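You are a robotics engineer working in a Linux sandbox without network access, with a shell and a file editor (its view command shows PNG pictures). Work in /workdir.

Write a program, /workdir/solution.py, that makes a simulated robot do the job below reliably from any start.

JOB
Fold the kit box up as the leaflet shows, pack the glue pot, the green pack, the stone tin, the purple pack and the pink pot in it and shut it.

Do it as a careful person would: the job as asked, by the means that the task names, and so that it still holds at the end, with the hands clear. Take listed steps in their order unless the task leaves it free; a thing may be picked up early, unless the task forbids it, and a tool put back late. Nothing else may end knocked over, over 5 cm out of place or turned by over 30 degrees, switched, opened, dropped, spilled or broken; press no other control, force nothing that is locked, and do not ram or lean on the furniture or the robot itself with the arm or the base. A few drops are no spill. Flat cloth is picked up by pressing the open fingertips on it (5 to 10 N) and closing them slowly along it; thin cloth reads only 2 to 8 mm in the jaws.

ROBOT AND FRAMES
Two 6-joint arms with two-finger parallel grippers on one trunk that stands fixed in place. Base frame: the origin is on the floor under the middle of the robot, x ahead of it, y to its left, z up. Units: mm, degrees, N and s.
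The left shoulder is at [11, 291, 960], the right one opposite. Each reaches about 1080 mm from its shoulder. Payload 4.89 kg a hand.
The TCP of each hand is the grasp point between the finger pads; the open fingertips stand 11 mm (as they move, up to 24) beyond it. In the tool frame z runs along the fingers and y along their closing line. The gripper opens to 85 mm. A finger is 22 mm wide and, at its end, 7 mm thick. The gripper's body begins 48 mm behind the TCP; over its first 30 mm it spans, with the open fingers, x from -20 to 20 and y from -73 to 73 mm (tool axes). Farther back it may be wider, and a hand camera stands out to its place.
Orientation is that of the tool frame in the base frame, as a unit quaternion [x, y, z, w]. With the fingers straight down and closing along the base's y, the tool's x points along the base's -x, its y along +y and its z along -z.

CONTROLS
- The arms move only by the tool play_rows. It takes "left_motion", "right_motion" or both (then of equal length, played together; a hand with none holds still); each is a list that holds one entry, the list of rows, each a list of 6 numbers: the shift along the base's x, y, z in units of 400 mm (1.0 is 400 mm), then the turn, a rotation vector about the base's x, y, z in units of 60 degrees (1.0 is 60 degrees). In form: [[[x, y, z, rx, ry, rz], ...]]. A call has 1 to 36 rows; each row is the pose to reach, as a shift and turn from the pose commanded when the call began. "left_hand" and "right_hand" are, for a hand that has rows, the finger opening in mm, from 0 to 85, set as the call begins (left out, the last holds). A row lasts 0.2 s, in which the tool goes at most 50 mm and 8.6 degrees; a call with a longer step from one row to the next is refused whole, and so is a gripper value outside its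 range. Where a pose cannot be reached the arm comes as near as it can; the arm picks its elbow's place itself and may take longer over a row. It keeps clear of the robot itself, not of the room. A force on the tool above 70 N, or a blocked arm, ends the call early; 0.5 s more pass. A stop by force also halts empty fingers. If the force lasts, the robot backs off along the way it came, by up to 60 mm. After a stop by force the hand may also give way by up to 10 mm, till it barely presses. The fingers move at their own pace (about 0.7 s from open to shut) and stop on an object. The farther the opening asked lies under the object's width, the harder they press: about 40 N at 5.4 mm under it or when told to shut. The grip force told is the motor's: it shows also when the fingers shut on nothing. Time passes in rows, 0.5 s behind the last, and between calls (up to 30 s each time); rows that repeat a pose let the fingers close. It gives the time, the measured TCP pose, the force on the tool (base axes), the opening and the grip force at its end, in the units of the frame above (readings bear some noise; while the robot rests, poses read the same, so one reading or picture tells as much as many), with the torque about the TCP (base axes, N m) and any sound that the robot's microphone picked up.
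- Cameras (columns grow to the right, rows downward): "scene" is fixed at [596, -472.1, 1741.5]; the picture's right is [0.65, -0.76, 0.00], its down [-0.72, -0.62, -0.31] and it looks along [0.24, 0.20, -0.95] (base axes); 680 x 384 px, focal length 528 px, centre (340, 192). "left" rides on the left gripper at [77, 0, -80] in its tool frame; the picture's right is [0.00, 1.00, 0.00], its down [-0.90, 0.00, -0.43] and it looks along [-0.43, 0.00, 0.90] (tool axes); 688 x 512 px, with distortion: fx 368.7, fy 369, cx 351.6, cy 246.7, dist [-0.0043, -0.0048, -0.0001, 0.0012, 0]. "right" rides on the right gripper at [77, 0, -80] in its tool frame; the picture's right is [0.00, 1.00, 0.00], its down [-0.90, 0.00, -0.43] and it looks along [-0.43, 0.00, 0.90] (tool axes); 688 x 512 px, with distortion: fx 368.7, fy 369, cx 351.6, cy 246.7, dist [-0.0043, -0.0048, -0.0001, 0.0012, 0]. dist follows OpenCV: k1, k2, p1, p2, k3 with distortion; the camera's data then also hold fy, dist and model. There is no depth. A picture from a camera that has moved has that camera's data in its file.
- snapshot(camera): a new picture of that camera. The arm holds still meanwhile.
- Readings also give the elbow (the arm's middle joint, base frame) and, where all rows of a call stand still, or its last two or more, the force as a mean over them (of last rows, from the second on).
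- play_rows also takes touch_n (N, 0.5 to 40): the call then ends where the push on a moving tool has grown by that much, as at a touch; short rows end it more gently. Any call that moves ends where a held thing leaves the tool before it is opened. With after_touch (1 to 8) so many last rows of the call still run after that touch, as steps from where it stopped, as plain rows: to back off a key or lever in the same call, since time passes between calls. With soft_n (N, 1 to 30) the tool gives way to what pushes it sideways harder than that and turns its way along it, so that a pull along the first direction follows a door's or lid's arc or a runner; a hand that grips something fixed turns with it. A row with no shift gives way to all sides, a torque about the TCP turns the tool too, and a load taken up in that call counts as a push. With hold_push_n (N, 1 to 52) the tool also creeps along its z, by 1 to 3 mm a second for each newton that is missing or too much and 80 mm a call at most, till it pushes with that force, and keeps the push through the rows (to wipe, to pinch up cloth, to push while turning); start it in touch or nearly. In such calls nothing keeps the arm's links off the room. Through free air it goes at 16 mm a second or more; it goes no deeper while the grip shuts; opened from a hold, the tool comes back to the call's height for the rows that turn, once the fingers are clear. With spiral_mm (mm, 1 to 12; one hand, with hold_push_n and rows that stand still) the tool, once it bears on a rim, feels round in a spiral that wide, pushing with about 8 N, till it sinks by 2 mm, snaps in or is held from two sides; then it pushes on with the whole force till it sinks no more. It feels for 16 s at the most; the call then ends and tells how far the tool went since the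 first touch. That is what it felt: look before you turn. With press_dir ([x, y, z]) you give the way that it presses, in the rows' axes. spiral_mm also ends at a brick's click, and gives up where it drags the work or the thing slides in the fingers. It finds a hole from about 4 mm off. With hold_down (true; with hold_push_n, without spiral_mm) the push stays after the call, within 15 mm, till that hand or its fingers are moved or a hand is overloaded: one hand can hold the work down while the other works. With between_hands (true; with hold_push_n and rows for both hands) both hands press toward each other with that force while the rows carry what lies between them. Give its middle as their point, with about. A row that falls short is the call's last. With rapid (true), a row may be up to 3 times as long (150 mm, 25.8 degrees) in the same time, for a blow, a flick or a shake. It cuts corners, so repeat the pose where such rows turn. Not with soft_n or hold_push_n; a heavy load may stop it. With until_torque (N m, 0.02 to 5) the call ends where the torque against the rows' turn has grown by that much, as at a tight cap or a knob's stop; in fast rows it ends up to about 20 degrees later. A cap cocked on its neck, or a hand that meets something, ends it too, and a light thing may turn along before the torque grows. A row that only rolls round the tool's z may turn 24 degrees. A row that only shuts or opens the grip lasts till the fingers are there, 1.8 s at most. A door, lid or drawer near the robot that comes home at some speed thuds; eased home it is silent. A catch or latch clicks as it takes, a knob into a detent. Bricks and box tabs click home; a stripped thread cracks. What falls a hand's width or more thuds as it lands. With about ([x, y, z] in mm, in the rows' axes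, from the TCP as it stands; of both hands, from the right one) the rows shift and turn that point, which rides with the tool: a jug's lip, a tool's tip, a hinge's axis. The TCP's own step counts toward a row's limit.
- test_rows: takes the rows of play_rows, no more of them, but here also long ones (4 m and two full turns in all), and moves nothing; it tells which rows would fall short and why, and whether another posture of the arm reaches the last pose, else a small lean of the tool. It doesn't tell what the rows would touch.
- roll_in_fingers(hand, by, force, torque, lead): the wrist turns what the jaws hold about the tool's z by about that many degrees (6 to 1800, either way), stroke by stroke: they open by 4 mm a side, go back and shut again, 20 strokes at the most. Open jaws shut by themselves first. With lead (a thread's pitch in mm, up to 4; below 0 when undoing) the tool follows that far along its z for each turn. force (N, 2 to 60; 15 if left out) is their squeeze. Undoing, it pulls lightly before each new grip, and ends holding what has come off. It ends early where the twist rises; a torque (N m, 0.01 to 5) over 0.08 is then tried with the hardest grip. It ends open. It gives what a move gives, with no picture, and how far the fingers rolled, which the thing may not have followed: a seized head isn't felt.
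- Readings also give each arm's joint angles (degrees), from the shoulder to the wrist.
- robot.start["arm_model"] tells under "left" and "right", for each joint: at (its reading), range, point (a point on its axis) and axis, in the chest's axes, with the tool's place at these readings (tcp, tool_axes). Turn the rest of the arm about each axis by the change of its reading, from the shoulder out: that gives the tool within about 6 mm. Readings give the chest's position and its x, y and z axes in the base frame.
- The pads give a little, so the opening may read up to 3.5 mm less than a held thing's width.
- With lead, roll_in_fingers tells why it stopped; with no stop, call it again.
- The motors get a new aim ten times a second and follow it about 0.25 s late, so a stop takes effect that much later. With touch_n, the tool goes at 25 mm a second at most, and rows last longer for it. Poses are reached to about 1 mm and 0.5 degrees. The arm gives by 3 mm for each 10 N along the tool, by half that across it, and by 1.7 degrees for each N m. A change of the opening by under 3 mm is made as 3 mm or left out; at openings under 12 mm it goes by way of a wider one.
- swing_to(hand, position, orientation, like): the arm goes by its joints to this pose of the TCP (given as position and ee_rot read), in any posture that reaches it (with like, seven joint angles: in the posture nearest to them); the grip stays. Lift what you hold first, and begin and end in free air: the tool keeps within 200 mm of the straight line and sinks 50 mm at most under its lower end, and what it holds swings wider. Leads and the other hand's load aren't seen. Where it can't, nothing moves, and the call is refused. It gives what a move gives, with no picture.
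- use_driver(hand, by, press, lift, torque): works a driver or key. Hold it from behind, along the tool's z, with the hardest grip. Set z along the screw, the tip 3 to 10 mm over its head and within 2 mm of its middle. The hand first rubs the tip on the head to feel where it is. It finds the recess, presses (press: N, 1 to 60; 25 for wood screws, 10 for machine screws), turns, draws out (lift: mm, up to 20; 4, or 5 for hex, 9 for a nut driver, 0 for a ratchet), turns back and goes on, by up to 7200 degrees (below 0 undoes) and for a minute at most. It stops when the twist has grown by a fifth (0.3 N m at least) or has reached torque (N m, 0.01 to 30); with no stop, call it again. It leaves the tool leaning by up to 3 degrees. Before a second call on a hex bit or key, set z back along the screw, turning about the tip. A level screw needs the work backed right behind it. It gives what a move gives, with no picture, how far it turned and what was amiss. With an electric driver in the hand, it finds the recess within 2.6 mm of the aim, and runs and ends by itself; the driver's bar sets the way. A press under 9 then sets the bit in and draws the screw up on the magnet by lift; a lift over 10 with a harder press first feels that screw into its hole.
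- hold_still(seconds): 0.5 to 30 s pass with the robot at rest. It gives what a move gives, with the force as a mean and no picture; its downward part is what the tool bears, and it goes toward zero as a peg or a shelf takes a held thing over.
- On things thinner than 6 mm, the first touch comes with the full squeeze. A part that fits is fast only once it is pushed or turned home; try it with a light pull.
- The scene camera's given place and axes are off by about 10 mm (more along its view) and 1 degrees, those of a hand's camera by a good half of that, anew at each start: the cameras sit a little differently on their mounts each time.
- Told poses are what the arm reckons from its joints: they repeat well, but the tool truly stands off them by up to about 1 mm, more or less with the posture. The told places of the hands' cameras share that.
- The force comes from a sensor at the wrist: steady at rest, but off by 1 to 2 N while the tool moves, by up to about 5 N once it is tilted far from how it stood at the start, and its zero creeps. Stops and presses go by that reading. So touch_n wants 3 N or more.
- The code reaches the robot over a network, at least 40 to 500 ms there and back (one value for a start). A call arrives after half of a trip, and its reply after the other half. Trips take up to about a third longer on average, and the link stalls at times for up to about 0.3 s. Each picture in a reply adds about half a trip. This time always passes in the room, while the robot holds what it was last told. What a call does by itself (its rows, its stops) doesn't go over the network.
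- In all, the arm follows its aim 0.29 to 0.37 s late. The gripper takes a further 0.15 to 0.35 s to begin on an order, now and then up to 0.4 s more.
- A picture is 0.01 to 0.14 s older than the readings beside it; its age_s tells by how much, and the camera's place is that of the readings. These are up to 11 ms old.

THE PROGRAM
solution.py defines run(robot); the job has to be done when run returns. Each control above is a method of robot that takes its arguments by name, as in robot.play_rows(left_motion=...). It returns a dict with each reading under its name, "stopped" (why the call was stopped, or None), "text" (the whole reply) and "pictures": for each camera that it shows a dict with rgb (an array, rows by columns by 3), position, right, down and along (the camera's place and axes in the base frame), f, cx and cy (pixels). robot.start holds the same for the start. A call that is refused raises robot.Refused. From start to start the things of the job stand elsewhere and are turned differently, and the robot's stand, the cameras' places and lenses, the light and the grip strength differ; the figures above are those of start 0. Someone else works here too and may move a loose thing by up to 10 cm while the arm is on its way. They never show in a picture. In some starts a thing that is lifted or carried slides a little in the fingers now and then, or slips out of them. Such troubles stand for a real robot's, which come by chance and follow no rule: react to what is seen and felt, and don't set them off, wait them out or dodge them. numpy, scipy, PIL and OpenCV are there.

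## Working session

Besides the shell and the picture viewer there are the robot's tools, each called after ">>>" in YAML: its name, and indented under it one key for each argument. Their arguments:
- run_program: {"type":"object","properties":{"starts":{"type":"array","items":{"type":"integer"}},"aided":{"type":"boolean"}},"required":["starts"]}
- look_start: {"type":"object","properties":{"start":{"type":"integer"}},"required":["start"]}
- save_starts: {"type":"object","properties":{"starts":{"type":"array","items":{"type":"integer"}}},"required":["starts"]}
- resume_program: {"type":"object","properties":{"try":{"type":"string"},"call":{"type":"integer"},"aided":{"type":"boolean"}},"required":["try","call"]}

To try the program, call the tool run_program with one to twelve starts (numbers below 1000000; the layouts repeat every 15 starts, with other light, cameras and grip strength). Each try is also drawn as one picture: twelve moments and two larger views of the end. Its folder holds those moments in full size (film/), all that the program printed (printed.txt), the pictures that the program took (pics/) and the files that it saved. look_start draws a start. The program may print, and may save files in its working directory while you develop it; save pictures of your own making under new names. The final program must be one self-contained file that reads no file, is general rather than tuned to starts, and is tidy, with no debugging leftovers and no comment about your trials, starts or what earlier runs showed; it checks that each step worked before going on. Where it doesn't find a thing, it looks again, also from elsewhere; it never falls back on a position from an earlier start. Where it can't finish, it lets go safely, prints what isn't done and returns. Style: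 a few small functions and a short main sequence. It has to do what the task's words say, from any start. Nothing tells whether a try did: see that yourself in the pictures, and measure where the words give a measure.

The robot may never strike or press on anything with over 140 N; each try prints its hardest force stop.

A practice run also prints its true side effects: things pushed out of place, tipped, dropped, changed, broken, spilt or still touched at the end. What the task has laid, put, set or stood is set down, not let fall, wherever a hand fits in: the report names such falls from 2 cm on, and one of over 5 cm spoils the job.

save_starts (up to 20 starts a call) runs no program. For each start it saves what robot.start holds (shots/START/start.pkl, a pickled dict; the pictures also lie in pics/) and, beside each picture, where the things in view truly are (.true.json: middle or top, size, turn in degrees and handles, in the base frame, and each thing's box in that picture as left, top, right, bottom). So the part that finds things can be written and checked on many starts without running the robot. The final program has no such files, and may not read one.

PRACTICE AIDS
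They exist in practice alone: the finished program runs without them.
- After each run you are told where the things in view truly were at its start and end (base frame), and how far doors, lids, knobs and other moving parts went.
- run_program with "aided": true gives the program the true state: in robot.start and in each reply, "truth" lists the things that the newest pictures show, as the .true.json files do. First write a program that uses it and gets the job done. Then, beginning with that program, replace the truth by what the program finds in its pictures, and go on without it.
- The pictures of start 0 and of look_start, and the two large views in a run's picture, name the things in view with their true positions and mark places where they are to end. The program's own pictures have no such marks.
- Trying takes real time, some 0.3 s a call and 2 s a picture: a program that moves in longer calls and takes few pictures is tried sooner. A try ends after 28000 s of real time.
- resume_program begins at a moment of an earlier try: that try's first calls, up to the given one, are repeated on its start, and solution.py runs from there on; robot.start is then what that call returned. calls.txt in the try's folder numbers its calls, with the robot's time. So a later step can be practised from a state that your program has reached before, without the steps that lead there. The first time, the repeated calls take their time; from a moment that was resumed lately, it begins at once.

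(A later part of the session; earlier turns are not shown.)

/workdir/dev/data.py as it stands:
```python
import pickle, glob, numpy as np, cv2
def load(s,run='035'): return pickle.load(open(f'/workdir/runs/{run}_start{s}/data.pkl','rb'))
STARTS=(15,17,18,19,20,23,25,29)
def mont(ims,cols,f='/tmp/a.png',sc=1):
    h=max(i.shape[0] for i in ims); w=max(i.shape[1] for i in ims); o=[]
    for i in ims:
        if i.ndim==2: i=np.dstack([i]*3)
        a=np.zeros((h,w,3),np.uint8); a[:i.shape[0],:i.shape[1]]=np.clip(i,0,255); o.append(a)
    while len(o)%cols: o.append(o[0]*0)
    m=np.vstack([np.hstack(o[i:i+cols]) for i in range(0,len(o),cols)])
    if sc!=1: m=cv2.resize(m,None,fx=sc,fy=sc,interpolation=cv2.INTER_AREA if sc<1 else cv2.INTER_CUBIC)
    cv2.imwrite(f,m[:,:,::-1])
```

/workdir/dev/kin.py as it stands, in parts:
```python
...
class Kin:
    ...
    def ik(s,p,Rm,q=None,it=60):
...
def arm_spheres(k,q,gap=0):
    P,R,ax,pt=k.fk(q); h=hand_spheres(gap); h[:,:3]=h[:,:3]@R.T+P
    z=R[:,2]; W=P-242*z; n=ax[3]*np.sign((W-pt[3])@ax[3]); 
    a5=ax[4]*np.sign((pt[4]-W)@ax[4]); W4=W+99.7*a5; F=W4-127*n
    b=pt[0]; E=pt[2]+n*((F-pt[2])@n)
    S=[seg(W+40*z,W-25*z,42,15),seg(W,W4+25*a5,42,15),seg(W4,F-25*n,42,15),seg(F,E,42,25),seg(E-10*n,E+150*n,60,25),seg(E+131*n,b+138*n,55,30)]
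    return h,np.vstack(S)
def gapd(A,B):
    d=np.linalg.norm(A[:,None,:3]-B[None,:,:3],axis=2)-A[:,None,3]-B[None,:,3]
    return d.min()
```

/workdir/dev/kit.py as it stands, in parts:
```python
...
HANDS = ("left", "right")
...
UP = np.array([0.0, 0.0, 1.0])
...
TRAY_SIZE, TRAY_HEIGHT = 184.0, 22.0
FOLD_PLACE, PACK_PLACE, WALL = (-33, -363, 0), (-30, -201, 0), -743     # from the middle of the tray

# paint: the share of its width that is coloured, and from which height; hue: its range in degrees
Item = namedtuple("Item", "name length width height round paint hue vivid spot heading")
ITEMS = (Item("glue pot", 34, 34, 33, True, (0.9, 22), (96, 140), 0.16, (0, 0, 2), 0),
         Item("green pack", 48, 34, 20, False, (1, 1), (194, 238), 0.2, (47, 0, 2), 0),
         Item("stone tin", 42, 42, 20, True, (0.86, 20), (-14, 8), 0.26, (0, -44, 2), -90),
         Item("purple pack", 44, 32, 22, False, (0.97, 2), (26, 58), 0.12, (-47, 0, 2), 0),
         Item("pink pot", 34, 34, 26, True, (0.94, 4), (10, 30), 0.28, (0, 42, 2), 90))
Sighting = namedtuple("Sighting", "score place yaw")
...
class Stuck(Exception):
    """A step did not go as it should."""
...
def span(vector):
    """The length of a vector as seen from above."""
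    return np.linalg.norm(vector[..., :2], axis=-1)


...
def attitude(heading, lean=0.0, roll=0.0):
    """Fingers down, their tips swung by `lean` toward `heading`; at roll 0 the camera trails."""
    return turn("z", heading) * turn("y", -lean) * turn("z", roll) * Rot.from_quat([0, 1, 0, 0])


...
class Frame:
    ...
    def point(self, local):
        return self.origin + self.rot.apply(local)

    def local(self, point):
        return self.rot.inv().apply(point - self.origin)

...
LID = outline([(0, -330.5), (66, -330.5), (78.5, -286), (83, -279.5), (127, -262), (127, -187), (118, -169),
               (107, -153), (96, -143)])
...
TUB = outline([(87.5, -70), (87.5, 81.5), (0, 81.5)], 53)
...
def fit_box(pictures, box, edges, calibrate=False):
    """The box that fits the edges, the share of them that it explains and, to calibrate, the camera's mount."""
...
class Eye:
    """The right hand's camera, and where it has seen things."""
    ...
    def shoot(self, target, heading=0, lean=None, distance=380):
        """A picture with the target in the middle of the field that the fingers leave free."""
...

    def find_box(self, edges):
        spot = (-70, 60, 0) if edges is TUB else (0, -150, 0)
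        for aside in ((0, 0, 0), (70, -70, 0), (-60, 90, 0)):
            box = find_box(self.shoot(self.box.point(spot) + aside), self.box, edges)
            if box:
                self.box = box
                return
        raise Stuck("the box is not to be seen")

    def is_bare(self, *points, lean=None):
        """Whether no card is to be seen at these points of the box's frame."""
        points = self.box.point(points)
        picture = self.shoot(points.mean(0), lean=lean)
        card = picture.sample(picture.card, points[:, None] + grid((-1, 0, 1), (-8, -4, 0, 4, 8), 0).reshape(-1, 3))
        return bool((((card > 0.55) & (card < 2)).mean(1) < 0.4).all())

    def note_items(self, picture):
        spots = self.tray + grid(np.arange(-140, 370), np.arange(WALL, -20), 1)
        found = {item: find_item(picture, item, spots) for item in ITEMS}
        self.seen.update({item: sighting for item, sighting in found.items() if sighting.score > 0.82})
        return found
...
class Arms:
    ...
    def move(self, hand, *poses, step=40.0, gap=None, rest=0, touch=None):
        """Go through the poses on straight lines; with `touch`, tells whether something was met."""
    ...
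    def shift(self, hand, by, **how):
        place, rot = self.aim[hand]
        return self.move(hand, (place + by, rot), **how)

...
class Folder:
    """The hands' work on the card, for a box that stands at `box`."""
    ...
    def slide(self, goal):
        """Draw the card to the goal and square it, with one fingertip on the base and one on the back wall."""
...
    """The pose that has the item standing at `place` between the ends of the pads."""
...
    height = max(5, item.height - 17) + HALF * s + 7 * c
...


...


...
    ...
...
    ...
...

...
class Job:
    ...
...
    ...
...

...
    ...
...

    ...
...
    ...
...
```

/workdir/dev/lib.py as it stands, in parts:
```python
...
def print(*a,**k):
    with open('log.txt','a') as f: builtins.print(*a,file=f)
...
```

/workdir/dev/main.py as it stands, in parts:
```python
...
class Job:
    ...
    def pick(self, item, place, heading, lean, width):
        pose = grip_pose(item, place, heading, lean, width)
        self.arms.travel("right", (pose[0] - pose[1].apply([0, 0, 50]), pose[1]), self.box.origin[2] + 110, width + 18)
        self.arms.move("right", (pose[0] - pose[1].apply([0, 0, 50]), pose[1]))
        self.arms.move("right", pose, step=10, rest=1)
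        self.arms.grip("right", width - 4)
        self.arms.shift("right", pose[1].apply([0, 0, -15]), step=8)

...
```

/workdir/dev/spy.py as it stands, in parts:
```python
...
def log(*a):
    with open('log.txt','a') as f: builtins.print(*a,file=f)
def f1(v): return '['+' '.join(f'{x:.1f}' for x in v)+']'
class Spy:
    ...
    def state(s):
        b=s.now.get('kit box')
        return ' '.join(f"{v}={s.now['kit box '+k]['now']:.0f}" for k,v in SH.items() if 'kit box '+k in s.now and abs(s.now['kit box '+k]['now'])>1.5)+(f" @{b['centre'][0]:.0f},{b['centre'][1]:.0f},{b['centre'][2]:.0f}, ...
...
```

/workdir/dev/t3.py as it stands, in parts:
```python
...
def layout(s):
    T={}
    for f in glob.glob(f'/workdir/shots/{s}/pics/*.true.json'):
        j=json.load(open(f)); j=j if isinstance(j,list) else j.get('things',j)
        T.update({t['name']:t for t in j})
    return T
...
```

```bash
        self.arms.wait(SET_TIME)
        self.arms.move(hand, *[at(a) for a in np.linspace(angle, angle * SET - 25, 8)])

    def ear(self, hand, sx, sy, rot):
        def at(a):
            c, s, _ = unit(a)
            along, push = np.array([-sx * s, sy * c, 0]), np.array([-sx * c, -sy * s, 0])
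            x, y = np.abs(push @ rot.as_matrix()[:, :2])
            finger = 1 + max(HALF * x + 6.5 * y, 7.5 * x + 13 * y)
            return self.box.pose((86 * sx, 77.5 * sy, 22) + along * 42 - push * finger, rot)

        self.reach(hand, at(-55), above=45)
        self.arms.move(hand, at(-55), step=12)
        self.arms.move(hand, *[at(a) for a in np.linspace(-45, 145, 28)])
        self.arms.wait(SET_TIME)
        self.arms.move(hand, *[at(a) for a in np.linspace(145, 145 * SET - 15, 8)])
        self.arms.shift(hand, UP * 50, step=15)

    def side(self, sx):
        out = np.array([sx, 0, 0])
        self.hold("left", (-22 * sx, 20), attitude(-90, 28))
        self.pry("right", Flap((86 * sx, 20), out, 51.5), attitude(0))
        self.crease("right", Flap((86 * sx, -45), out, 51.5), attitude(0), 158)

    def back_ears(self):
        self.hold("left", (0, 35), attitude(-90, 28))
        for sx in (1, -1):
            self.ear("right", sx, -1, attitude(0))

    def front_ears(self):
        self.hold("right", (0, -35), attitude(90, 25))
        for sx in (1, -1):
            self.ear("left", sx, 1, attitude(-90, 8))

    def front_panel(self, hinge, length, angle):
        flap = Flap((0, hinge), unit(90), length)
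        self.hold("right", (0, -35), attitude(90, 25))
        self.pry("left", flap, attitude(-90))
        self.crease("left", flap, attitude(-90), angle)
        self.arms.shift("left", self.box.rot.apply([0, 20, 10]))

    def lock_front(self):
        """Roll the inner wall down between the left fingers, then press its tabs home with the right."""
        def at(u, z, lean, gap=32):
            rot = attitude(-90, lean, 90)
            side = np.sign(rot.apply([0, 1, 0])[1])
            return self.box.pose((-35, 80.5 + u, z), rot, (0, side * gap / 2, tip_depth(gap)))

        self.hold("right", (0, -35), attitude(90, 25))
        self.reach("left", at(65, 38, 50), gap=32, above=30, height=120)
        self.arms.move("left", at(65, 38, 50), at(30, 38, 50), at(1, 41, 50), at(1, 41, 25), at(1, 41, 0), at(1, 18, 0),
                       step=6)
        for gap, z in ((24, 15), (17, 13), (8.5, 12)):
            self.arms.move("left", at(1, z, 0, gap), gap=gap, rest=6)
        self.arms.let_up("right")
        rot = attitude(180, 30, -90)
        top = self.box.pose((62, 77, 60), rot)
        self.arms.move("right", self.box.pose((62, 0, 90), rot), (top[0] + UP * 12, top[1]))
        self.arms.move("right", top, step=5)
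        self.arms.press("right", 35)
        self.arms.let_up("right")
        self.arms.move("right", self.box.pose((62, -60, 110), rot))
        self.arms.grip("left", 25)
        self.arms.shift("left", UP * 70, step=15)

    def wing(self, sx):
        out = np.array([sx, 0, 0])
        self.hold("left", (0, -170), attitude(-90, 20))
        self.pry("right", Flap((82 * sx, -200), out, 43), attitude(0))
        self.crease("right", Flap((82 * sx, -245), out, 43), attitude(0), 165)

    def lid_flap(self):
        self.hold("left", (0, -170), attitude(-90, 20))
        self.pry("right", Flap((0, -285), unit(-90), 44), attitude(90))
        self.crease("right", Flap((35, -285), unit(-90), 44), attitude(90), 108)

    def back_wall(self):
        """Lift the lid by its flap till a finger fits under it, then crease the back wall upright."""
        def at(angle):
            c, s, _ = unit(angle)
            return self.box.pose((0, -80 - 205.5 * c, 1 + 205.5 * s), attitude(-90, 0.6 * angle, 90), (0, 0, TIP + 14))

        self.hold("left", (0, 15), attitude(-90, 28))
        self.reach("right", at(0), gap=50, above=45)
        self.arms.move("right", at(0), step=10)
        self.arms.grip("right", 0)
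        self.arms.move("right", *[at(a) for a in np.linspace(2, 42, 16)], rest=10)
        self.arms.move("right", *[at(a) for a in np.linspace(42, 22, 6)])
        self.arms.grip("right", 50)
        self.arms.shift("right", self.arms.aim["right"][1].apply([0, 0, -50]), step=15)
        self.arms.travel("right", self.box.pose((0, -335, 100), attitude(90)), self.box.origin[2] + 160, gap=0)
        self.crease("right", Flap((0, -80), unit(-90), 206), attitude(90), 91, start=6, clear=40)

    def shut(self):
        """The open right hand swings the back wall and the lid over, while the left one tucks the flap in."""
        def behind(y, z, lean):
            rot = attitude(90, lean, -90)
            return self.box.pose((0, y, z), rot, (0, 49.5 * np.sign(rot.apply([0, 1, 0])[1]), tip_depth(85)))

        def on_wall(angle):
            c, s, _ = unit(angle)
            return behind(-83 - 206 * c, 206 * s - 20, max(0, 0.875 * (angle - 50)))

        def on_lid(slope):
            c, s, _ = unit(slope)
            lean = min(35, slope + 15)
            lift = 1 + 7 * max(0, unit(lean - slope)[1])
            reach = 80 + 8 * np.clip(1 - slope / 20, 0, 1)
            return behind(-80 + reach * c - lift * s, 54 + reach * s + lift * c, lean)

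        def by_flap(y, z):
            return self.box.pose((0, y, z), attitude(-90, 18), (-HALF, 0, TIP))

        def on_flap(slope, fold):
            return by_flap(*((-80, 54, 0) + 152 * unit(slope) + 26 * unit(slope - fold) + unit(slope - fold + 90))[:2])

        top = self.box.pose((0, 81.5, 54), attitude(-90, 30))
        self.arms.move("right", behind(-300, 200, 0), gap=85)
        self.reach("left", top, height=120)
        self.arms.move("left", top, step=6)
        self.arms.press("left", 15)
        self.arms.move("right", behind(-300, 50, 0), *map(on_wall, np.linspace(20, 90, 18)))
        self.arms.move("right", on_lid(90), step=10)
        self.arms.move("right", *map(on_lid, np.linspace(87, 38, 16)))
        self.arms.let_up("left")
        self.arms.move("left", by_flap(125, 80), step=15)
        self.arms.move("right", *map(on_lid, np.linspace(35, 21, 8)))
        self.arms.move("left", *[on_flap(21, fold) for fold in np.linspace(45, 114, 16)])
        self.arms.move("left", *[on_flap(slope, 114) for slope in np.linspace(20, 15, 6)])
        self.arms.move("right", *map(on_lid, np.linspace(20, 10, 6)))
        self.arms.shift("left", self.box.rot.apply([0, 40, 10]), step=6)
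        self.arms.move("right", *map(on_lid, np.linspace(9, -3, 8)))
        self.arms.wait(SET_TIME)
        self.arms.shift("right", self.box.rot.apply([0, -15, 60]), step=8)


# ---------------------------------------------------------------- packing

def grip_pose(item, place, grip):
    """The pose that has the item standing at `place` between the ends of the pads."""
    c, s, _ = unit(grip.lean)
    rot = attitude(grip.heading, grip.lean)
    height = max(5, item.height - 17) + HALF * s + 7 * c
    return place + UP * height - rot.apply([0, 0, tip_depth(grip.width) - 7]), rot


def hand_points(pose, width):
    """The outermost points of the open fingertips, the knuckles and the camera."""
    corners = [(HALF, width / 2 + 18, 15), (-HALF, width / 2 + 18, 15), (20, 73, -60), (-20, 73, -60), (100, 22, -80)]
    return pose[0] + pose[1].apply(np.vstack([corners, np.multiply(corners, (1, -1, 1))]))


class Packer:
    """The right hand's work on the things, by what the eye has seen."""

    def __init__(self, arms, eye):
        self.arms, self.eye = arms, eye

    def room(self, item, points):
        """How far the points keep from the other things, the box's walls and its open lid."""
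        x, y, z = self.eye.box.local(points).T
        gaps = [abs(np.maximum(abs(x) - 86, abs(y) - 77))[z < 62],
                np.maximum(abs(x) - 88, abs(y + 190) - 70)[z < 170], [99]]
        for other, sighting in self.eye.seen.items():
            if other is not item:
                radius = np.hypot(other.length, 0 if other.round else other.width) / 2
                gaps.append(span(points - sighting.place)[z < other.height + 15] - radius)
        return np.concatenate(gaps).min()

    def cost(self, item, place, grip):
        """Low for an upright grip with room round it, endless for one out of reach."""
        pose = grip_pose(item, place, grip)
        wrist = pose[0] - pose[1].apply([0, 0, 242])
        if span(wrist - SHOULDERS["right"]) > 799 + 115 * unit(grip.lean)[0] or wrist[1] < self.eye.tray[1] + WALL + 190:
            return np.inf
        return grip.lean + abs(grip.heading) / 20 + 4 * max(0, 8 - self.room(item, hand_points(pose, grip.width)))

    def plan(self, item, *goals):
        """The best grip here and at the goals; a pack may be taken askew, since the jaws square it up."""
        _, place, yaw = self.eye.seen[item]
        if item.round:
            ways = [(heading, item.width, 0) for heading in range(-140, 141, 10)]
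        else:
            ways = [(yaw + 90 * quarter + askew, (item.width, item.length)[quarter % 2], abs(askew))
                    for quarter in range(-2, 3) for askew in range(-30, 31, 10)]
        options = [(Grip(heading, lean, width), askew) for heading, width, askew in ways if abs(heading) <= 140
                   for lean in range(0, 46, 3)]
        cost, grip = min((max(self.cost(item, at, grip) for at in (place, *goals)) + askew, grip) for grip, askew in options)
        if cost == np.inf:
            raise Stuck(f"the {item.name} is out of reach")
        return grip

    def free_spot(self, item):
        """A place on the table that is clear of the box's way and of the other things, and easy to reach."""
        spots = (self.eye.tray + grid(np.arange(175, 290, 5), np.arange(WALL + 205, -140, 5), 0)).reshape(-1, 3)
        costs = span(spots - self.eye.seen[item].place) / 10 + np.maximum(0, span(spots - SHOULDERS["right"]) - 890)
        costs += 20 * np.maximum(0, 185 - self.eye.box.local(spots)[:, 0])
        for other, sighting in self.eye.seen.items():
            if other is not item:
                costs += 20 * np.maximum(0, 72 - span(spots - sighting.place))
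        return spots[costs.argmin()]

    def check_hold(self, grip):
        if abs(self.arms.gap("right") - grip.width - 1) > 4 or self.arms.state["right_finger_force"] < 5:
            raise Stuck("it is not in the fingers")

    def carry(self, item, grip, route, height):
        """Pick the item up, take it `height` high by the route's places and headings, and set it down at the last."""
        place, rot = grip_pose(item, self.eye.seen[item].place, grip)
        back = rot.apply([0, 0, -1])
        self.arms.move("right", (place + 90 * back, rot), (place + 45 * back, rot), gap=grip.width + 18)
        if self.arms.move("right", (place, rot), step=5, rest=1, touch=8):
            raise Stuck("something is in the fingers' way")
        self.arms.grip("right", grip.width - 4)
        self.check_hold(grip)
        self.arms.move("right", (place + 20 * UP, rot), (place + 20 * UP + (height - 20) * back, rot), step=10)
        poses = [grip_pose(item, at + UP * height, grip._replace(heading=heading)) for at, heading in route]
        self.arms.move("right", *poses, step=25)
        self.check_hold(grip)
        self.eye.seen[item] = self.eye.seen[item]._replace(place=route[-1][0])
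        self.arms.shift("right", -UP * (height + 3), step=5, touch=6)
        self.arms.grip("right", grip.width + 12)
        self.arms.shift("right", 20 * UP + 50 * self.arms.aim["right"][1].apply([0, 0, -1]), step=12)

    def put_aside(self, item):
        spot = self.free_spot(item)
        grip = self.plan(item, spot)
        self.carry(item, grip, [(spot, grip.heading)], 45)

    def put_in(self, item):
        """Take the item round the open lid to its place in the box; a far one is fetched nearer instead."""
        box, place, grip = self.eye.box, self.eye.seen[item].place, self.plan(item)
        if grip.lean > 15:
            return self.put_aside(item)
        goal, heading, route = box.point(item.spot), box.yaw + item.heading, []
        x, y, _ = box.local(place)
        if y < -95:
            clear = 100 - box.local(hand_points(grip_pose(item, box.origin, grip), grip.width))[:, 0].min()
            route = [(box.point((max(x, clear), y, 0)), grip.heading), (box.point((clear, -95, 0)), grip.heading)]
        halfway = ((route[-1][0] if route else place) + goal) / 2
        self.carry(item, grip, route + [(halfway, (grip.heading + heading) / 2), (goal, heading)], 66)


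# ---------------------------------------------------------------- the job

class Job:
    def __init__(self, robot):
        self.arms = Arms(robot)
        self.eye = Eye(self.arms)
        self.packer = Packer(self.arms, self.eye)
        self.task = "find the things"

    def withdraw(self):
        """Park the left hand and lift the right one off the box."""
        for hand in HANDS:
            self.arms.let_up(hand)
        self.arms.travel("left", (np.array([560, 290, self.eye.table + 220]), attitude(0)), self.eye.table + 130)
        place = self.arms.aim["right"][0]
        if span(place - SHOULDERS["right"]) < 860 and place[2] < self.eye.table + 200:
            self.arms.shift("right", UP * (self.eye.table + 200 - place[2]))

    def let_go(self):
        """Set down what the right hand may hold, open both hands and lift them."""
        if self.arms.gap("right") > 20 and self.arms.state["right_finger_force"] > 5:
            self.arms.shift("right", -UP * 80, step=5, touch=6)
        for hand in HANDS:
            self.arms.let_up(hand)
            if self.arms.aim[hand][0][2] < self.eye.table + 190:
                self.arms.grip(hand, self.arms.gap(hand) + 16)
                self.arms.shift(hand, 20 * UP + self.arms.aim[hand][1].apply([0, 0, -50]), step=12)

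    def achieve(self, task, step, done, tries=3):
        """Repeat a step till it is seen to have worked."""
        self.task = task
        for _ in range(tries):
            try:
                step()
            except Stuck as trouble:
                print(f"Trouble in the step '{task}': {trouble}")
                self.let_go()
            self.withdraw()
            if done():
                return print("Done:", task)
        raise Stuck("it did not work in several goes")

    def settle(self, edges, place):
        """Find the box and, if it is to stand at a place, slide it there."""
        self.eye.find_box(edges)
        for _ in range(0 if place is None else 4):
            goal, box = self.eye.tray + place, self.eye.box
            if span(goal - box.origin) < 9 and abs(box.yaw) < 3:
                break
            Folder(self.arms, box).slide(goal)
            self.eye.box = Frame(*goal, 0)
            self.withdraw()
            self.eye.find_box(edges)
        return Folder(self.arms, self.eye.box)

    def fold(self, task, edges, place, step, *bare, **how):
        """Do a fold, after which there is to be no card at the points `bare`."""
        self.achieve(task, lambda: step(self.settle(edges, place)), lambda: self.eye.is_bare(*bare, **how))

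    def prepare(self):
        """Find everything, and move the things that stand where the box is to be folded."""
        def is_clear(item):
            return self.eye.seen[item].place[0] > self.eye.tray[0] + 160

        self.withdraw()
        self.eye.survey()
        for item in ITEMS:
            if item not in self.eye.seen or not is_clear(item):
                self.eye.find_item(item)
        for item in ITEMS:
            if not is_clear(item):
                self.achieve(f"move the {item.name} aside", lambda: self.packer.put_aside(item),
                             lambda: self.eye.find_item(item) and is_clear(item), 5)

    def fold_tub(self):
        def fold(task, step, *bare):
            self.fold(task, LID, FOLD_PLACE, step, *bare)

        fold("raise the far side", lambda hands: hands.side(1), (120, 0, 0))
        fold("raise the near side", lambda hands: hands.side(-1), (-120, 0, 0))
        fold("fold the back ears in", Folder.back_ears, (87, -112, 38), (-87, -112, 38))
        fold("fold the front ears in", Folder.front_ears, (87, 112, 38), (-87, 112, 38))
        fold("crease the inner wall", lambda hands: hands.front_panel(137, 53, 150), (0, 172, 0))
        fold("raise the front wall", lambda hands: hands.front_panel(80.5, 59.5, 88), (0, 134, 0))
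        fold("lock the front wall", Folder.lock_front, (0, 97, 0))

    def fold_lid(self):
        def fold(task, step, *bare):
            self.fold(task, TUB, PACK_PLACE, step, *bare)

        self.settle(LID, PACK_PLACE)
        fold("fold the lid's flap", Folder.lid_flap, (0, -322, 0))
        fold("fold the far wing", lambda hands: hands.wing(1), (112, -225, 0))
        fold("fold the near wing", lambda hands: hands.wing(-1), (-112, -225, 0))
        fold("raise the back wall", Folder.back_wall, (0, -285, 0))

    def pack(self, item):
        def step():
            self.eye.find_item(item)
            self.packer.put_in(item)

        def is_packed():
            place = self.eye.find_item(item).place
            if self.eye.box.local(place)[0] < 86:
                self.eye.find_box(TUB)
            return span(place - self.eye.box.point(item.spot)) < 8

        self.achieve(f"pack the {item.name}", step, is_packed, 7)

    def shut(self):
        self.fold("shut the lid", TUB, None, Folder.shut, (84, 55, 64), (84, 30, 64), lean=28)


def run(robot):
    job = Job(robot)
    try:
        job.prepare()
        job.fold_tub()
        job.fold_lid()
        for item in ITEMS:
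            job.pack(item)
        job.shut()
    except (Stuck, robot.Refused) as trouble:
        print(f"Not done: {job.task} ({trouble}), and all that follows it.")
        try:
            job.let_go()
            job.withdraw()
        except (Stuck, robot.Refused) as trouble:
            print("The hands could not be drawn back:", trouble)
E
cat > t9.py <<'E'
from data import *; from kit import *; from t1 import tbox; import time
for s in STARTS:
    d=load(s); P=[Picture(x[1],np.zeros(6)) for x in d[:5]]; t=time.time()
    tr=find_tray(P[4],740)
    mid=tr+FOLD_PLACE+(55,0,0)
    b,sh,mt=fit_box(P[:4],search_box(P[0],Frame(*mid,0),BLANK),BLANK,True)
    P[4].remount(mt); tr2=find_tray(P[4],b.origin[2])
    p=Picture(d[5][1],mt); b2=find_box(p,Frame(697,-210,b.origin[2],0),LID)
    print(s,tr,tr2.round(1),np.round(np.r_[b.origin[:2],b.yaw]-tbox(d[3][2]),1),round(sh,2),'lid',b2 and np.round(np.r_[b2.origin[:2],b2.yaw]-tbox(d[5][2]),1),b2 and round(fit_box([p],b2,LID)[1],2),round(time.time()-t,1))
E
python3 t9.py
```

```text
15 [730. 146. 740.] [726.  150.  739.2] [-1.2 -0.   0.1] 0.66 lid [-1.9 -0.1  0.3] 0.99 2.5
17 [734. 102. 740.] [728.  100.  740.4] [-0.2 -0.  -0. ] 0.67 lid [-7.7 -1.2 -4. ] 0.97 3.3
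18 [718. 152. 740.] [726.  150.  740.2] [ 0.6 -0.7  0.1] 0.57 lid [-7.9 -4.9  4.6] 0.56 2.5
19 [728. 152. 740.] [726.  152.  740.5] [-0.4  0.6 -0.1] 0.87 lid [-21.7 -11.6  -1.4] 0.83 2.0
20 [728. 158. 740.] [728.  152.  740.6] [ 1.3  0.8 -0. ] 0.78 lid [-10.9   5.6  11. ] 0.85 2.5
23 [732. 156. 740.] [726. 150. 741.] [-0.2  0.3  0.2] 0.8 lid [-15.6  -4.7  -1. ] 0.85 1.8
25 [728. 154. 740.] [728. 152. 739.] [-1.1  0.9 -0. ] 0.77 lid [-1.   0.9  0. ] 0.97 4.3
29 [730. 158. 740.] [728.  152.  740.2] [ 0.2  1.1 -0. ] 0.61 lid [-8.2  1.5  3.7] 0.53 2.7
```

```bash
cd /workdir/dev && python3 - <<'E'
s=open('kit.py').read()
def rep(a,b):
    global s
    assert s.count(a)==1,(s.count(a),a)
    s=s.replace(a,b)
rep("(-33, -363, 0), (-30, -201, 0), -743 ","(-30, -361, 0), (-27, -199, 0), -741 ")
rep("# paint: the share","LOW, HIGH = 42 * UP, 66 * UP      # how high things are carried over each other and over the box's walls\n\n# paint: the share")
s=s.replace("tray\n\nLOW","tray\nLOW")
a=s.index("    def carry(self"); b=s.index("# ---------------------------------------------------------------- the job")
s=s[:a]+'''    def pick(self, item, grip):
        place, rot = grip_pose(item, self.eye.seen[item].place, grip)
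        back = rot.apply([0, 0, -1])
        self.arms.move("right", (place + 90 * back, rot), (place + 45 * back, rot), gap=grip.width + 18)
        if self.arms.move("right", (place, rot), step=5, rest=1, touch=8):
            raise Stuck("something is in the fingers' way")
        self.arms.grip("right", grip.width - 4)
        self.check_hold(grip)
        self.arms.move("right", (place + 22 * UP, rot), (place + 22 * UP + 22 * back, rot), step=10)

    def carry(self, item, grip, route):
        """Take the item by the route's places and headings, and set it down under the last."""
        self.pick(item, grip)
        self.arms.move("right", *[grip_pose(item, place, grip._replace(heading=heading)) for place, heading in route],
                       step=25)
        self.check_hold(grip)
        drop = UP * (route[-1][0][2] - self.eye.table)
        self.eye.seen[item] = self.eye.seen[item]._replace(place=route[-1][0] - drop)
        self.arms.shift("right", -drop - 3 * UP, step=5, touch=6)
        self.arms.grip("right", grip.width + 12)
        self.arms.shift("right", 20 * UP + self.arms.aim["right"][1].apply([0, 0, -50]), step=12)

    def put_aside(self, item):
        spot = self.free_spot(item)
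        grip = self.plan(item, spot)
        self.carry(item, grip, [(spot + LOW, grip.heading)])

    def put_in(self, item):
        """Take the item round the open lid to its place in the box; a far one is fetched nearer instead."""
        box, place, grip = self.eye.box, self.eye.seen[item].place, self.plan(item)
        x, y, _ = box.local(place)
        if grip.lean > 15 and x > 86:
            return self.put_aside(item)
        goal, heading, ways = box.point(item.spot), box.yaw + item.heading, []
        if y < -95:
            clear = 100 - box.local(hand_points(grip_pose(item, box.origin, grip), grip.width))[:, 0].min()
            place = box.point((clear, -95, 0))
            ways = [box.point((max(x, clear), y, 0)) + LOW] * (x < clear) + [place + LOW]
        ways.append(place + (goal - place) * 10 / max(span(goal - place), 10) + HIGH)
        self.carry(item, grip, [(way, grip.heading) for way in ways]
                   + [((place + goal) / 2 + HIGH, (grip.heading + heading) / 2), (goal + HIGH, heading)])


'''+s[b:]
rep("ways = [box.point((max(x, clear), y, 0)) + LOW] * (x < clear) + [place + LOW]","ways = [box.point((clear, y, 0)) + LOW, place + LOW] if x < clear else [place + LOW]")
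a=s.index("    def settle(self"); b=s.index("    def fold(self, task")
s=s[:a]+'''    def find_box(self, edges):
        """Hands for the box as it now stands, with the right one out of the left one's way."""
        self.eye.find_box(edges)
        self.arms.move("right", (self.eye.tray + (0, WALL + 230, 230), attitude(0)))
        return Folder(self.arms, self.eye.box)

    def settle(self, edges, place):
        """Find the box and, if it is to stand at a place, slide it there."""
        hands = self.find_box(edges)
        for _ in range(0 if place is None else 4):
            goal = self.eye.tray + place
            if span(goal - hands.box.origin) < 9 and abs(hands.box.yaw) < 3:
                break
            hands.slide(goal)
            self.eye.box = Frame(*goal, 0)
            self.withdraw()
            hands = self.find_box(edges)
        return hands

'''+s[b:]
a=s.index("    def pack(self, item)"); b=s.index("def run(robot)")
s=s[:a]+'''    def pack(self, item):
        def is_packed():
            self.eye.find_box(TUB)
            return span(self.eye.find_item(item).place - self.eye.box.point(item.spot)) < 8

        if not is_packed():
            self.achieve(f"pack the {item.name}", lambda: self.packer.put_in(item), is_packed, 7)

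    def shut(self):
        self.fold("shut the lid", TUB, None, Folder.shut, *[(84, y, 65) for y in (55, -20, -75, -130)], lean=28)


'''+s[b:]
open('kit.py','w').write(s)
E
cat > /workdir/dev/devrun.py <<'E'
"""dev harness: logs vision against truth"""
import kit, numpy as np, traceback, pickle
from spy import *
def tbox(T):
    if 'kit box' not in T: return None
    b=T['kit box']; c=np.array(b['centre'][:2]); P=[(0,0)];Q=[c]
    for n,l in (('front wall',(0,80.5)),('back wall',(0,-80)),('left side',(86,0)),('right side',(-86,0)),('lid',(0,-133)),('lid flap',(0,-285)),('inner wall',(0,139.3))):
        t=T.get('kit box '+n)
        if t and abs(t['pivot'][2]-741)<2: P.append(l);Q.append(t['pivot'][:2])
    P=np.array(P)@[1,1j]; Q=np.array(Q)@[1,1j]
    yaw=np.degrees(np.angle(np.sum((Q-Q.mean())*np.conj(P-P.mean())))) if len(P)>1 else b['yaw']%360-180
    o=Q.mean()-P.mean()*np.exp(1j*np.radians(yaw)); return np.array([o.real,o.imag,yaw])
def install(r):
    kit.print=lambda *a: (log('##',*a),print(*a))[0]
    fb=kit.find_box
    def find_box(picture,near,edges):
        b=fb(picture,near,edges); t=tbox(r.now)
        if b: e=np.r_[b.origin[:2],b.yaw]; log('BOX',len(edges),f1(e),'err',f1(e-t) if t is not None else None,'share %.2f'%kit.fit_box([picture],b,edges)[1])
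        else: log('BOX none')
        return b
    kit.find_box=find_box
    fi=kit.Eye.find_item
    def find_item(s,item):
        g=fi(s,item); t=r.truth.get(item.name)
        log('ITEM',item.name,'%.2f'%g.score,f1(g.place),g.yaw,'err',t and (f1(g.place[:2]-t['centre'][:2]),(g.yaw-t['yaw']+90)%180-90,t['centre'][2],t['tilt'])); return g
    kit.Eye.find_item=find_item
    ib=kit.Eye.is_bare
    def is_bare(s,*p,**k):
        v=ib(s,*p,**k); log('BARE',p,v,r.state()); return v
    kit.Eye.is_bare=is_bare
    pl=kit.Packer.plan
    def plan(s,item,*g):
        v=pl(s,item,*g); log('PLAN',item.name,v,[f1(x) for x in g]); return v
    kit.Packer.plan=plan
    sv=kit.Eye.survey
    def survey(s):
        sv(s); log('SURVEY',f1(s.tray),f1(s.mount),f1(s.box.origin),s.box.yaw); pickle.dump((s.tray,s.mount,s.table),open('cal.pkl','wb'))
    kit.Eye.survey=survey
def run(robot,body=None):
    r=Spy(robot); install(r)
    try: (body or kit.run)(r)
    except Exception: log('ERR',traceback.format_exc())
    log('END',r.last['time'])
E
cat > /workdir/solution.py <<'E'
import sys; sys.path.insert(0,'/workdir/dev')
from devrun import run
E
cd /workdir/dev && sed -i "s/g{r\[h+'_finger_gap'\]:.0f}\"/g{r[h+'_finger_gap']:.0f}\/{r[h+'_finger_force']:.0f}\"/" spy.py && grep -n "finger_force" spy.py | cut -c1-60
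# dry run with a fake robot that replays ideal motion and renders nothing: check rows & reach offline
cat > dry.py <<'E'
import kit, numpy as np, pickle, sys
from kit import *
import spy, kin
from t3 import layout
class Refused(Exception): pass
class Fake:
    Refused=Refused
    def __init__(s,n):
        s.start=pickle.load(open(f'/workdir/shots/{n}/start.pkl','rb')); s.st={k:v for k,v in s.start.items() if k not in('pictures','truth','arm_model')}; s.st['stopped']=None
        s.K=kin.load(n); s.q={h:np.array(s.st[h+'_joint angles'])[kin.IDX] for h in HANDS}; s.tag=''; s.wall=-590; s.worst={}; s.force=0
    def note(s,k,v):
        key=(s.tag,k); s.worst[key]=min(s.worst.get(key,999),v)
    def hold_still(s,seconds): s.st['time']+=seconds; return dict(s.st)
    def play_rows(s,**kw):
        hs=[h for h in HANDS if h+'_motion' in kw]; n=len(kw[hs[0]+'_motion'][0]); assert 1<=n<=36,n
        P={h:(np.array(s.st[h+'_position']),Rot.from_quat(s.st[h+'_ee_rot'])) for h in HANDS}
        for h in hs:
            r=np.vstack([np.zeros(6),kw[h+'_motion'][0]]); assert np.linalg.norm(np.diff(r[:,:3],axis=0),axis=1).max()*400<=50
            R=Rot.from_rotvec(r[:,3:]*60,degrees=True); assert np.degrees((R[1:]*R[:-1].inv()).magnitude()).max()<=8.6
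            if h+'_hand' in kw: g=kw[h+'_hand']; assert 0<=g<=85; s.st[h+'_finger_gap']=g+4*(g>20 and g<50); s.st[h+'_finger_force']=0
        for i in range(n):
            for h in hs:
                row=np.array(kw[h+'_motion'][0][i]); p=P[h][0]+row[:3]*400; R=Rot.from_rotvec(row[3:]*60,degrees=True)*P[h][1]
                s.st[h+'_position'],s.st[h+'_ee_rot']=p,R.as_quat()
                if i%2==0 or i==n-1:
                    s.q[h],e=s.K[h].ik(p,R.as_matrix(),s.q[h],25)
                    if e>1: s.note('IK'+h,-e)
            if i%4==0 or i==n-1:
                S={h:kin.arm_spheres(s.K[h],s.q[h],s.st[h+'_finger_gap']) for h in HANDS}; a,b=np.vstack(S['left']),np.vstack(S['right'])
                s.note('arms',kin.gapd(a[::2],b[::2])); s.note('wall',(b[:,1]-b[:,3]).min()-s.wall)
                if s.lid:
                    l=s.lid.local(b[:,:3]); d=np.maximum(np.maximum(abs(l[:,0])-86,abs(l[:,1]+187)-65),l[:,2]-np.minimum(164,(-l[:,1]-80)*.73+58))-b[:,3]; s.note('lid',d.min())
        if 'hold_push_n' in kw: s.st[hs[0]+'_position']=s.st[hs[0]+'_position']+np.array(kw['press_dir'])*kw['hold_push_n']/1.5
        s.st['time']+=n*.2+.8
        for h in HANDS: s.st[h+'_force']=[0,0,20.]
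        return dict(s.st)
    def snapshot(s,camera): return {'pictures':{'right':None}}
def dry(n,fold=True):
    r=Fake(n); r.lid=None; T=layout(n); dy=T['brown tray']['centre'][1]-153; r.wall=-590+dy
    kit.Picture=lambda *a:None; kit.print=lambda *a:print('   ',*a) if not a[0].startswith('Done') else None
    kit.find_box=lambda p,near,e:near; Packer.check_hold=lambda *a:None
    def survey(s):
        s.shoot((730,40),0,10,400); s.tray=np.array([727,151+dy,740.]); m=s.tray+FOLD_PLACE+(55,0,0)
        for y,h,l,d in ((10, 0, 25, 300), (-70, 50, 5, 380), (-40, -60, 15, 400), (-10, 0, -10, 430)): s.shoot(m+(0,y,0),h,l,d)
        b=T['kit box']; s.box=Frame(*b['centre'][:2],740,b['yaw']%360-180)
        for it in ITEMS: s.seen[it]=Sighting(1,np.array([*T[it.name]['centre'][:2],741.]),(T[it.name]['yaw']+90)%180-90)
    Eye.survey=survey
    def bare(s,*p,lean=None): s.shoot(s.box.point(p).mean(0),lean=lean); return True
    Eye.is_bare=bare
    def fi(s,it): s.shoot(s.seen[it].place); return s.seen[it]
    Eye.find_item=fi
    Arms.force=lambda s,h: np.array([0,0,20.])
    j=Job(r); ach=j.achieve
    def achieve(task,*a): r.tag=task; ach(task,*a)
    j.achieve=achieve
    try:
        j.prepare()
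        if fold: j.fold_tub(); j.fold_lid()
        else: r.tag='slide'; j.settle(LID,FOLD_PLACE); j.settle(LID,PACK_PLACE)
        r.lid=j.eye.box
        for it in ITEMS: j.pack(it)
        r.lid=None
        if fold: j.shut()
    except Stuck as e: print('STUCK',j.task,e)
    print(n,round(r.st['time']),[(k,round(v)) for k,v in r.worst.items() if v<(20 if k[1]=='arms' else 8)],flush=True)
if __name__=='__main__':
    for a in sys.argv[1:]: dry(int(a.rstrip('f')),a.endswith('f'))
E
time python3 dry.py 7f
```

```text
43:                log(f"{s.n} {r['time']:.0f}s",*[f"{h[0].u
7 971 [(('fold the far wing', 'arms'), -2)]
real	0m11.475s
user	0m8.095s
sys	0m0.085s
```

```bash
cd /workdir/dev && (python3 dry.py 0 1 2 3 4 5 6 > /tmp/d1.txt & python3 dry.py 7 8 9 10 11 12 13 14 > /tmp/d2.txt; wait; cat /tmp/d1.txt /tmp/d2.txt); sed -e "s/s.note('arms',kin.gapd(a\[::2\],b\[::2\]));/g=kin.gapd(a[::2],b[::2]); g<25 and print(s.tag,hs,i,n,round(g),np.round(s.st['left_position']),np.round(s.st['right_position']));/" dry.py > /tmp/dry2.py; PYTHONPATH=. python3 /tmp/dry2.py 7f; grep -h -o "ARMS[-0-9]*" ../runs/031*/log.txt | sort | uniq -c
```

```text
0 285 [(('pack the purple pack', 'lid'), -14)]
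1 311 [(('pack the stone tin', 'lid'), -30)]
2 232 []
3 254 []
4 284 [(('pack the purple pack', 'lid'), -71)]
5 286 []
6 239 []
7 236 []
8 285 [(('pack the green pack', 'lid'), -35)]
9 258 []
10 251 []
11 258 [(('pack the glue pot', 'lid'), -7)]
12 254 [(('pack the green pack', 'lid'), -9)]
13 280 [(('pack the glue pot', 'lid'), 4)]
14 261 [(('', 'wall'), 6), (('slide', 'IKleft'), -40), (('pack the glue pot', 'lid'), 5)]
      1 ARMS13
      1 ARMS18Traceback (most recent call last):
  File "/tmp/dry2.py", line 1, in <module>
    import kit, numpy as np, pickle, sys
  File "/workdir/dev/kit.py", line 10, in <module>
    import cv2
ModuleNotFoundError: No module named 'cv2'
```

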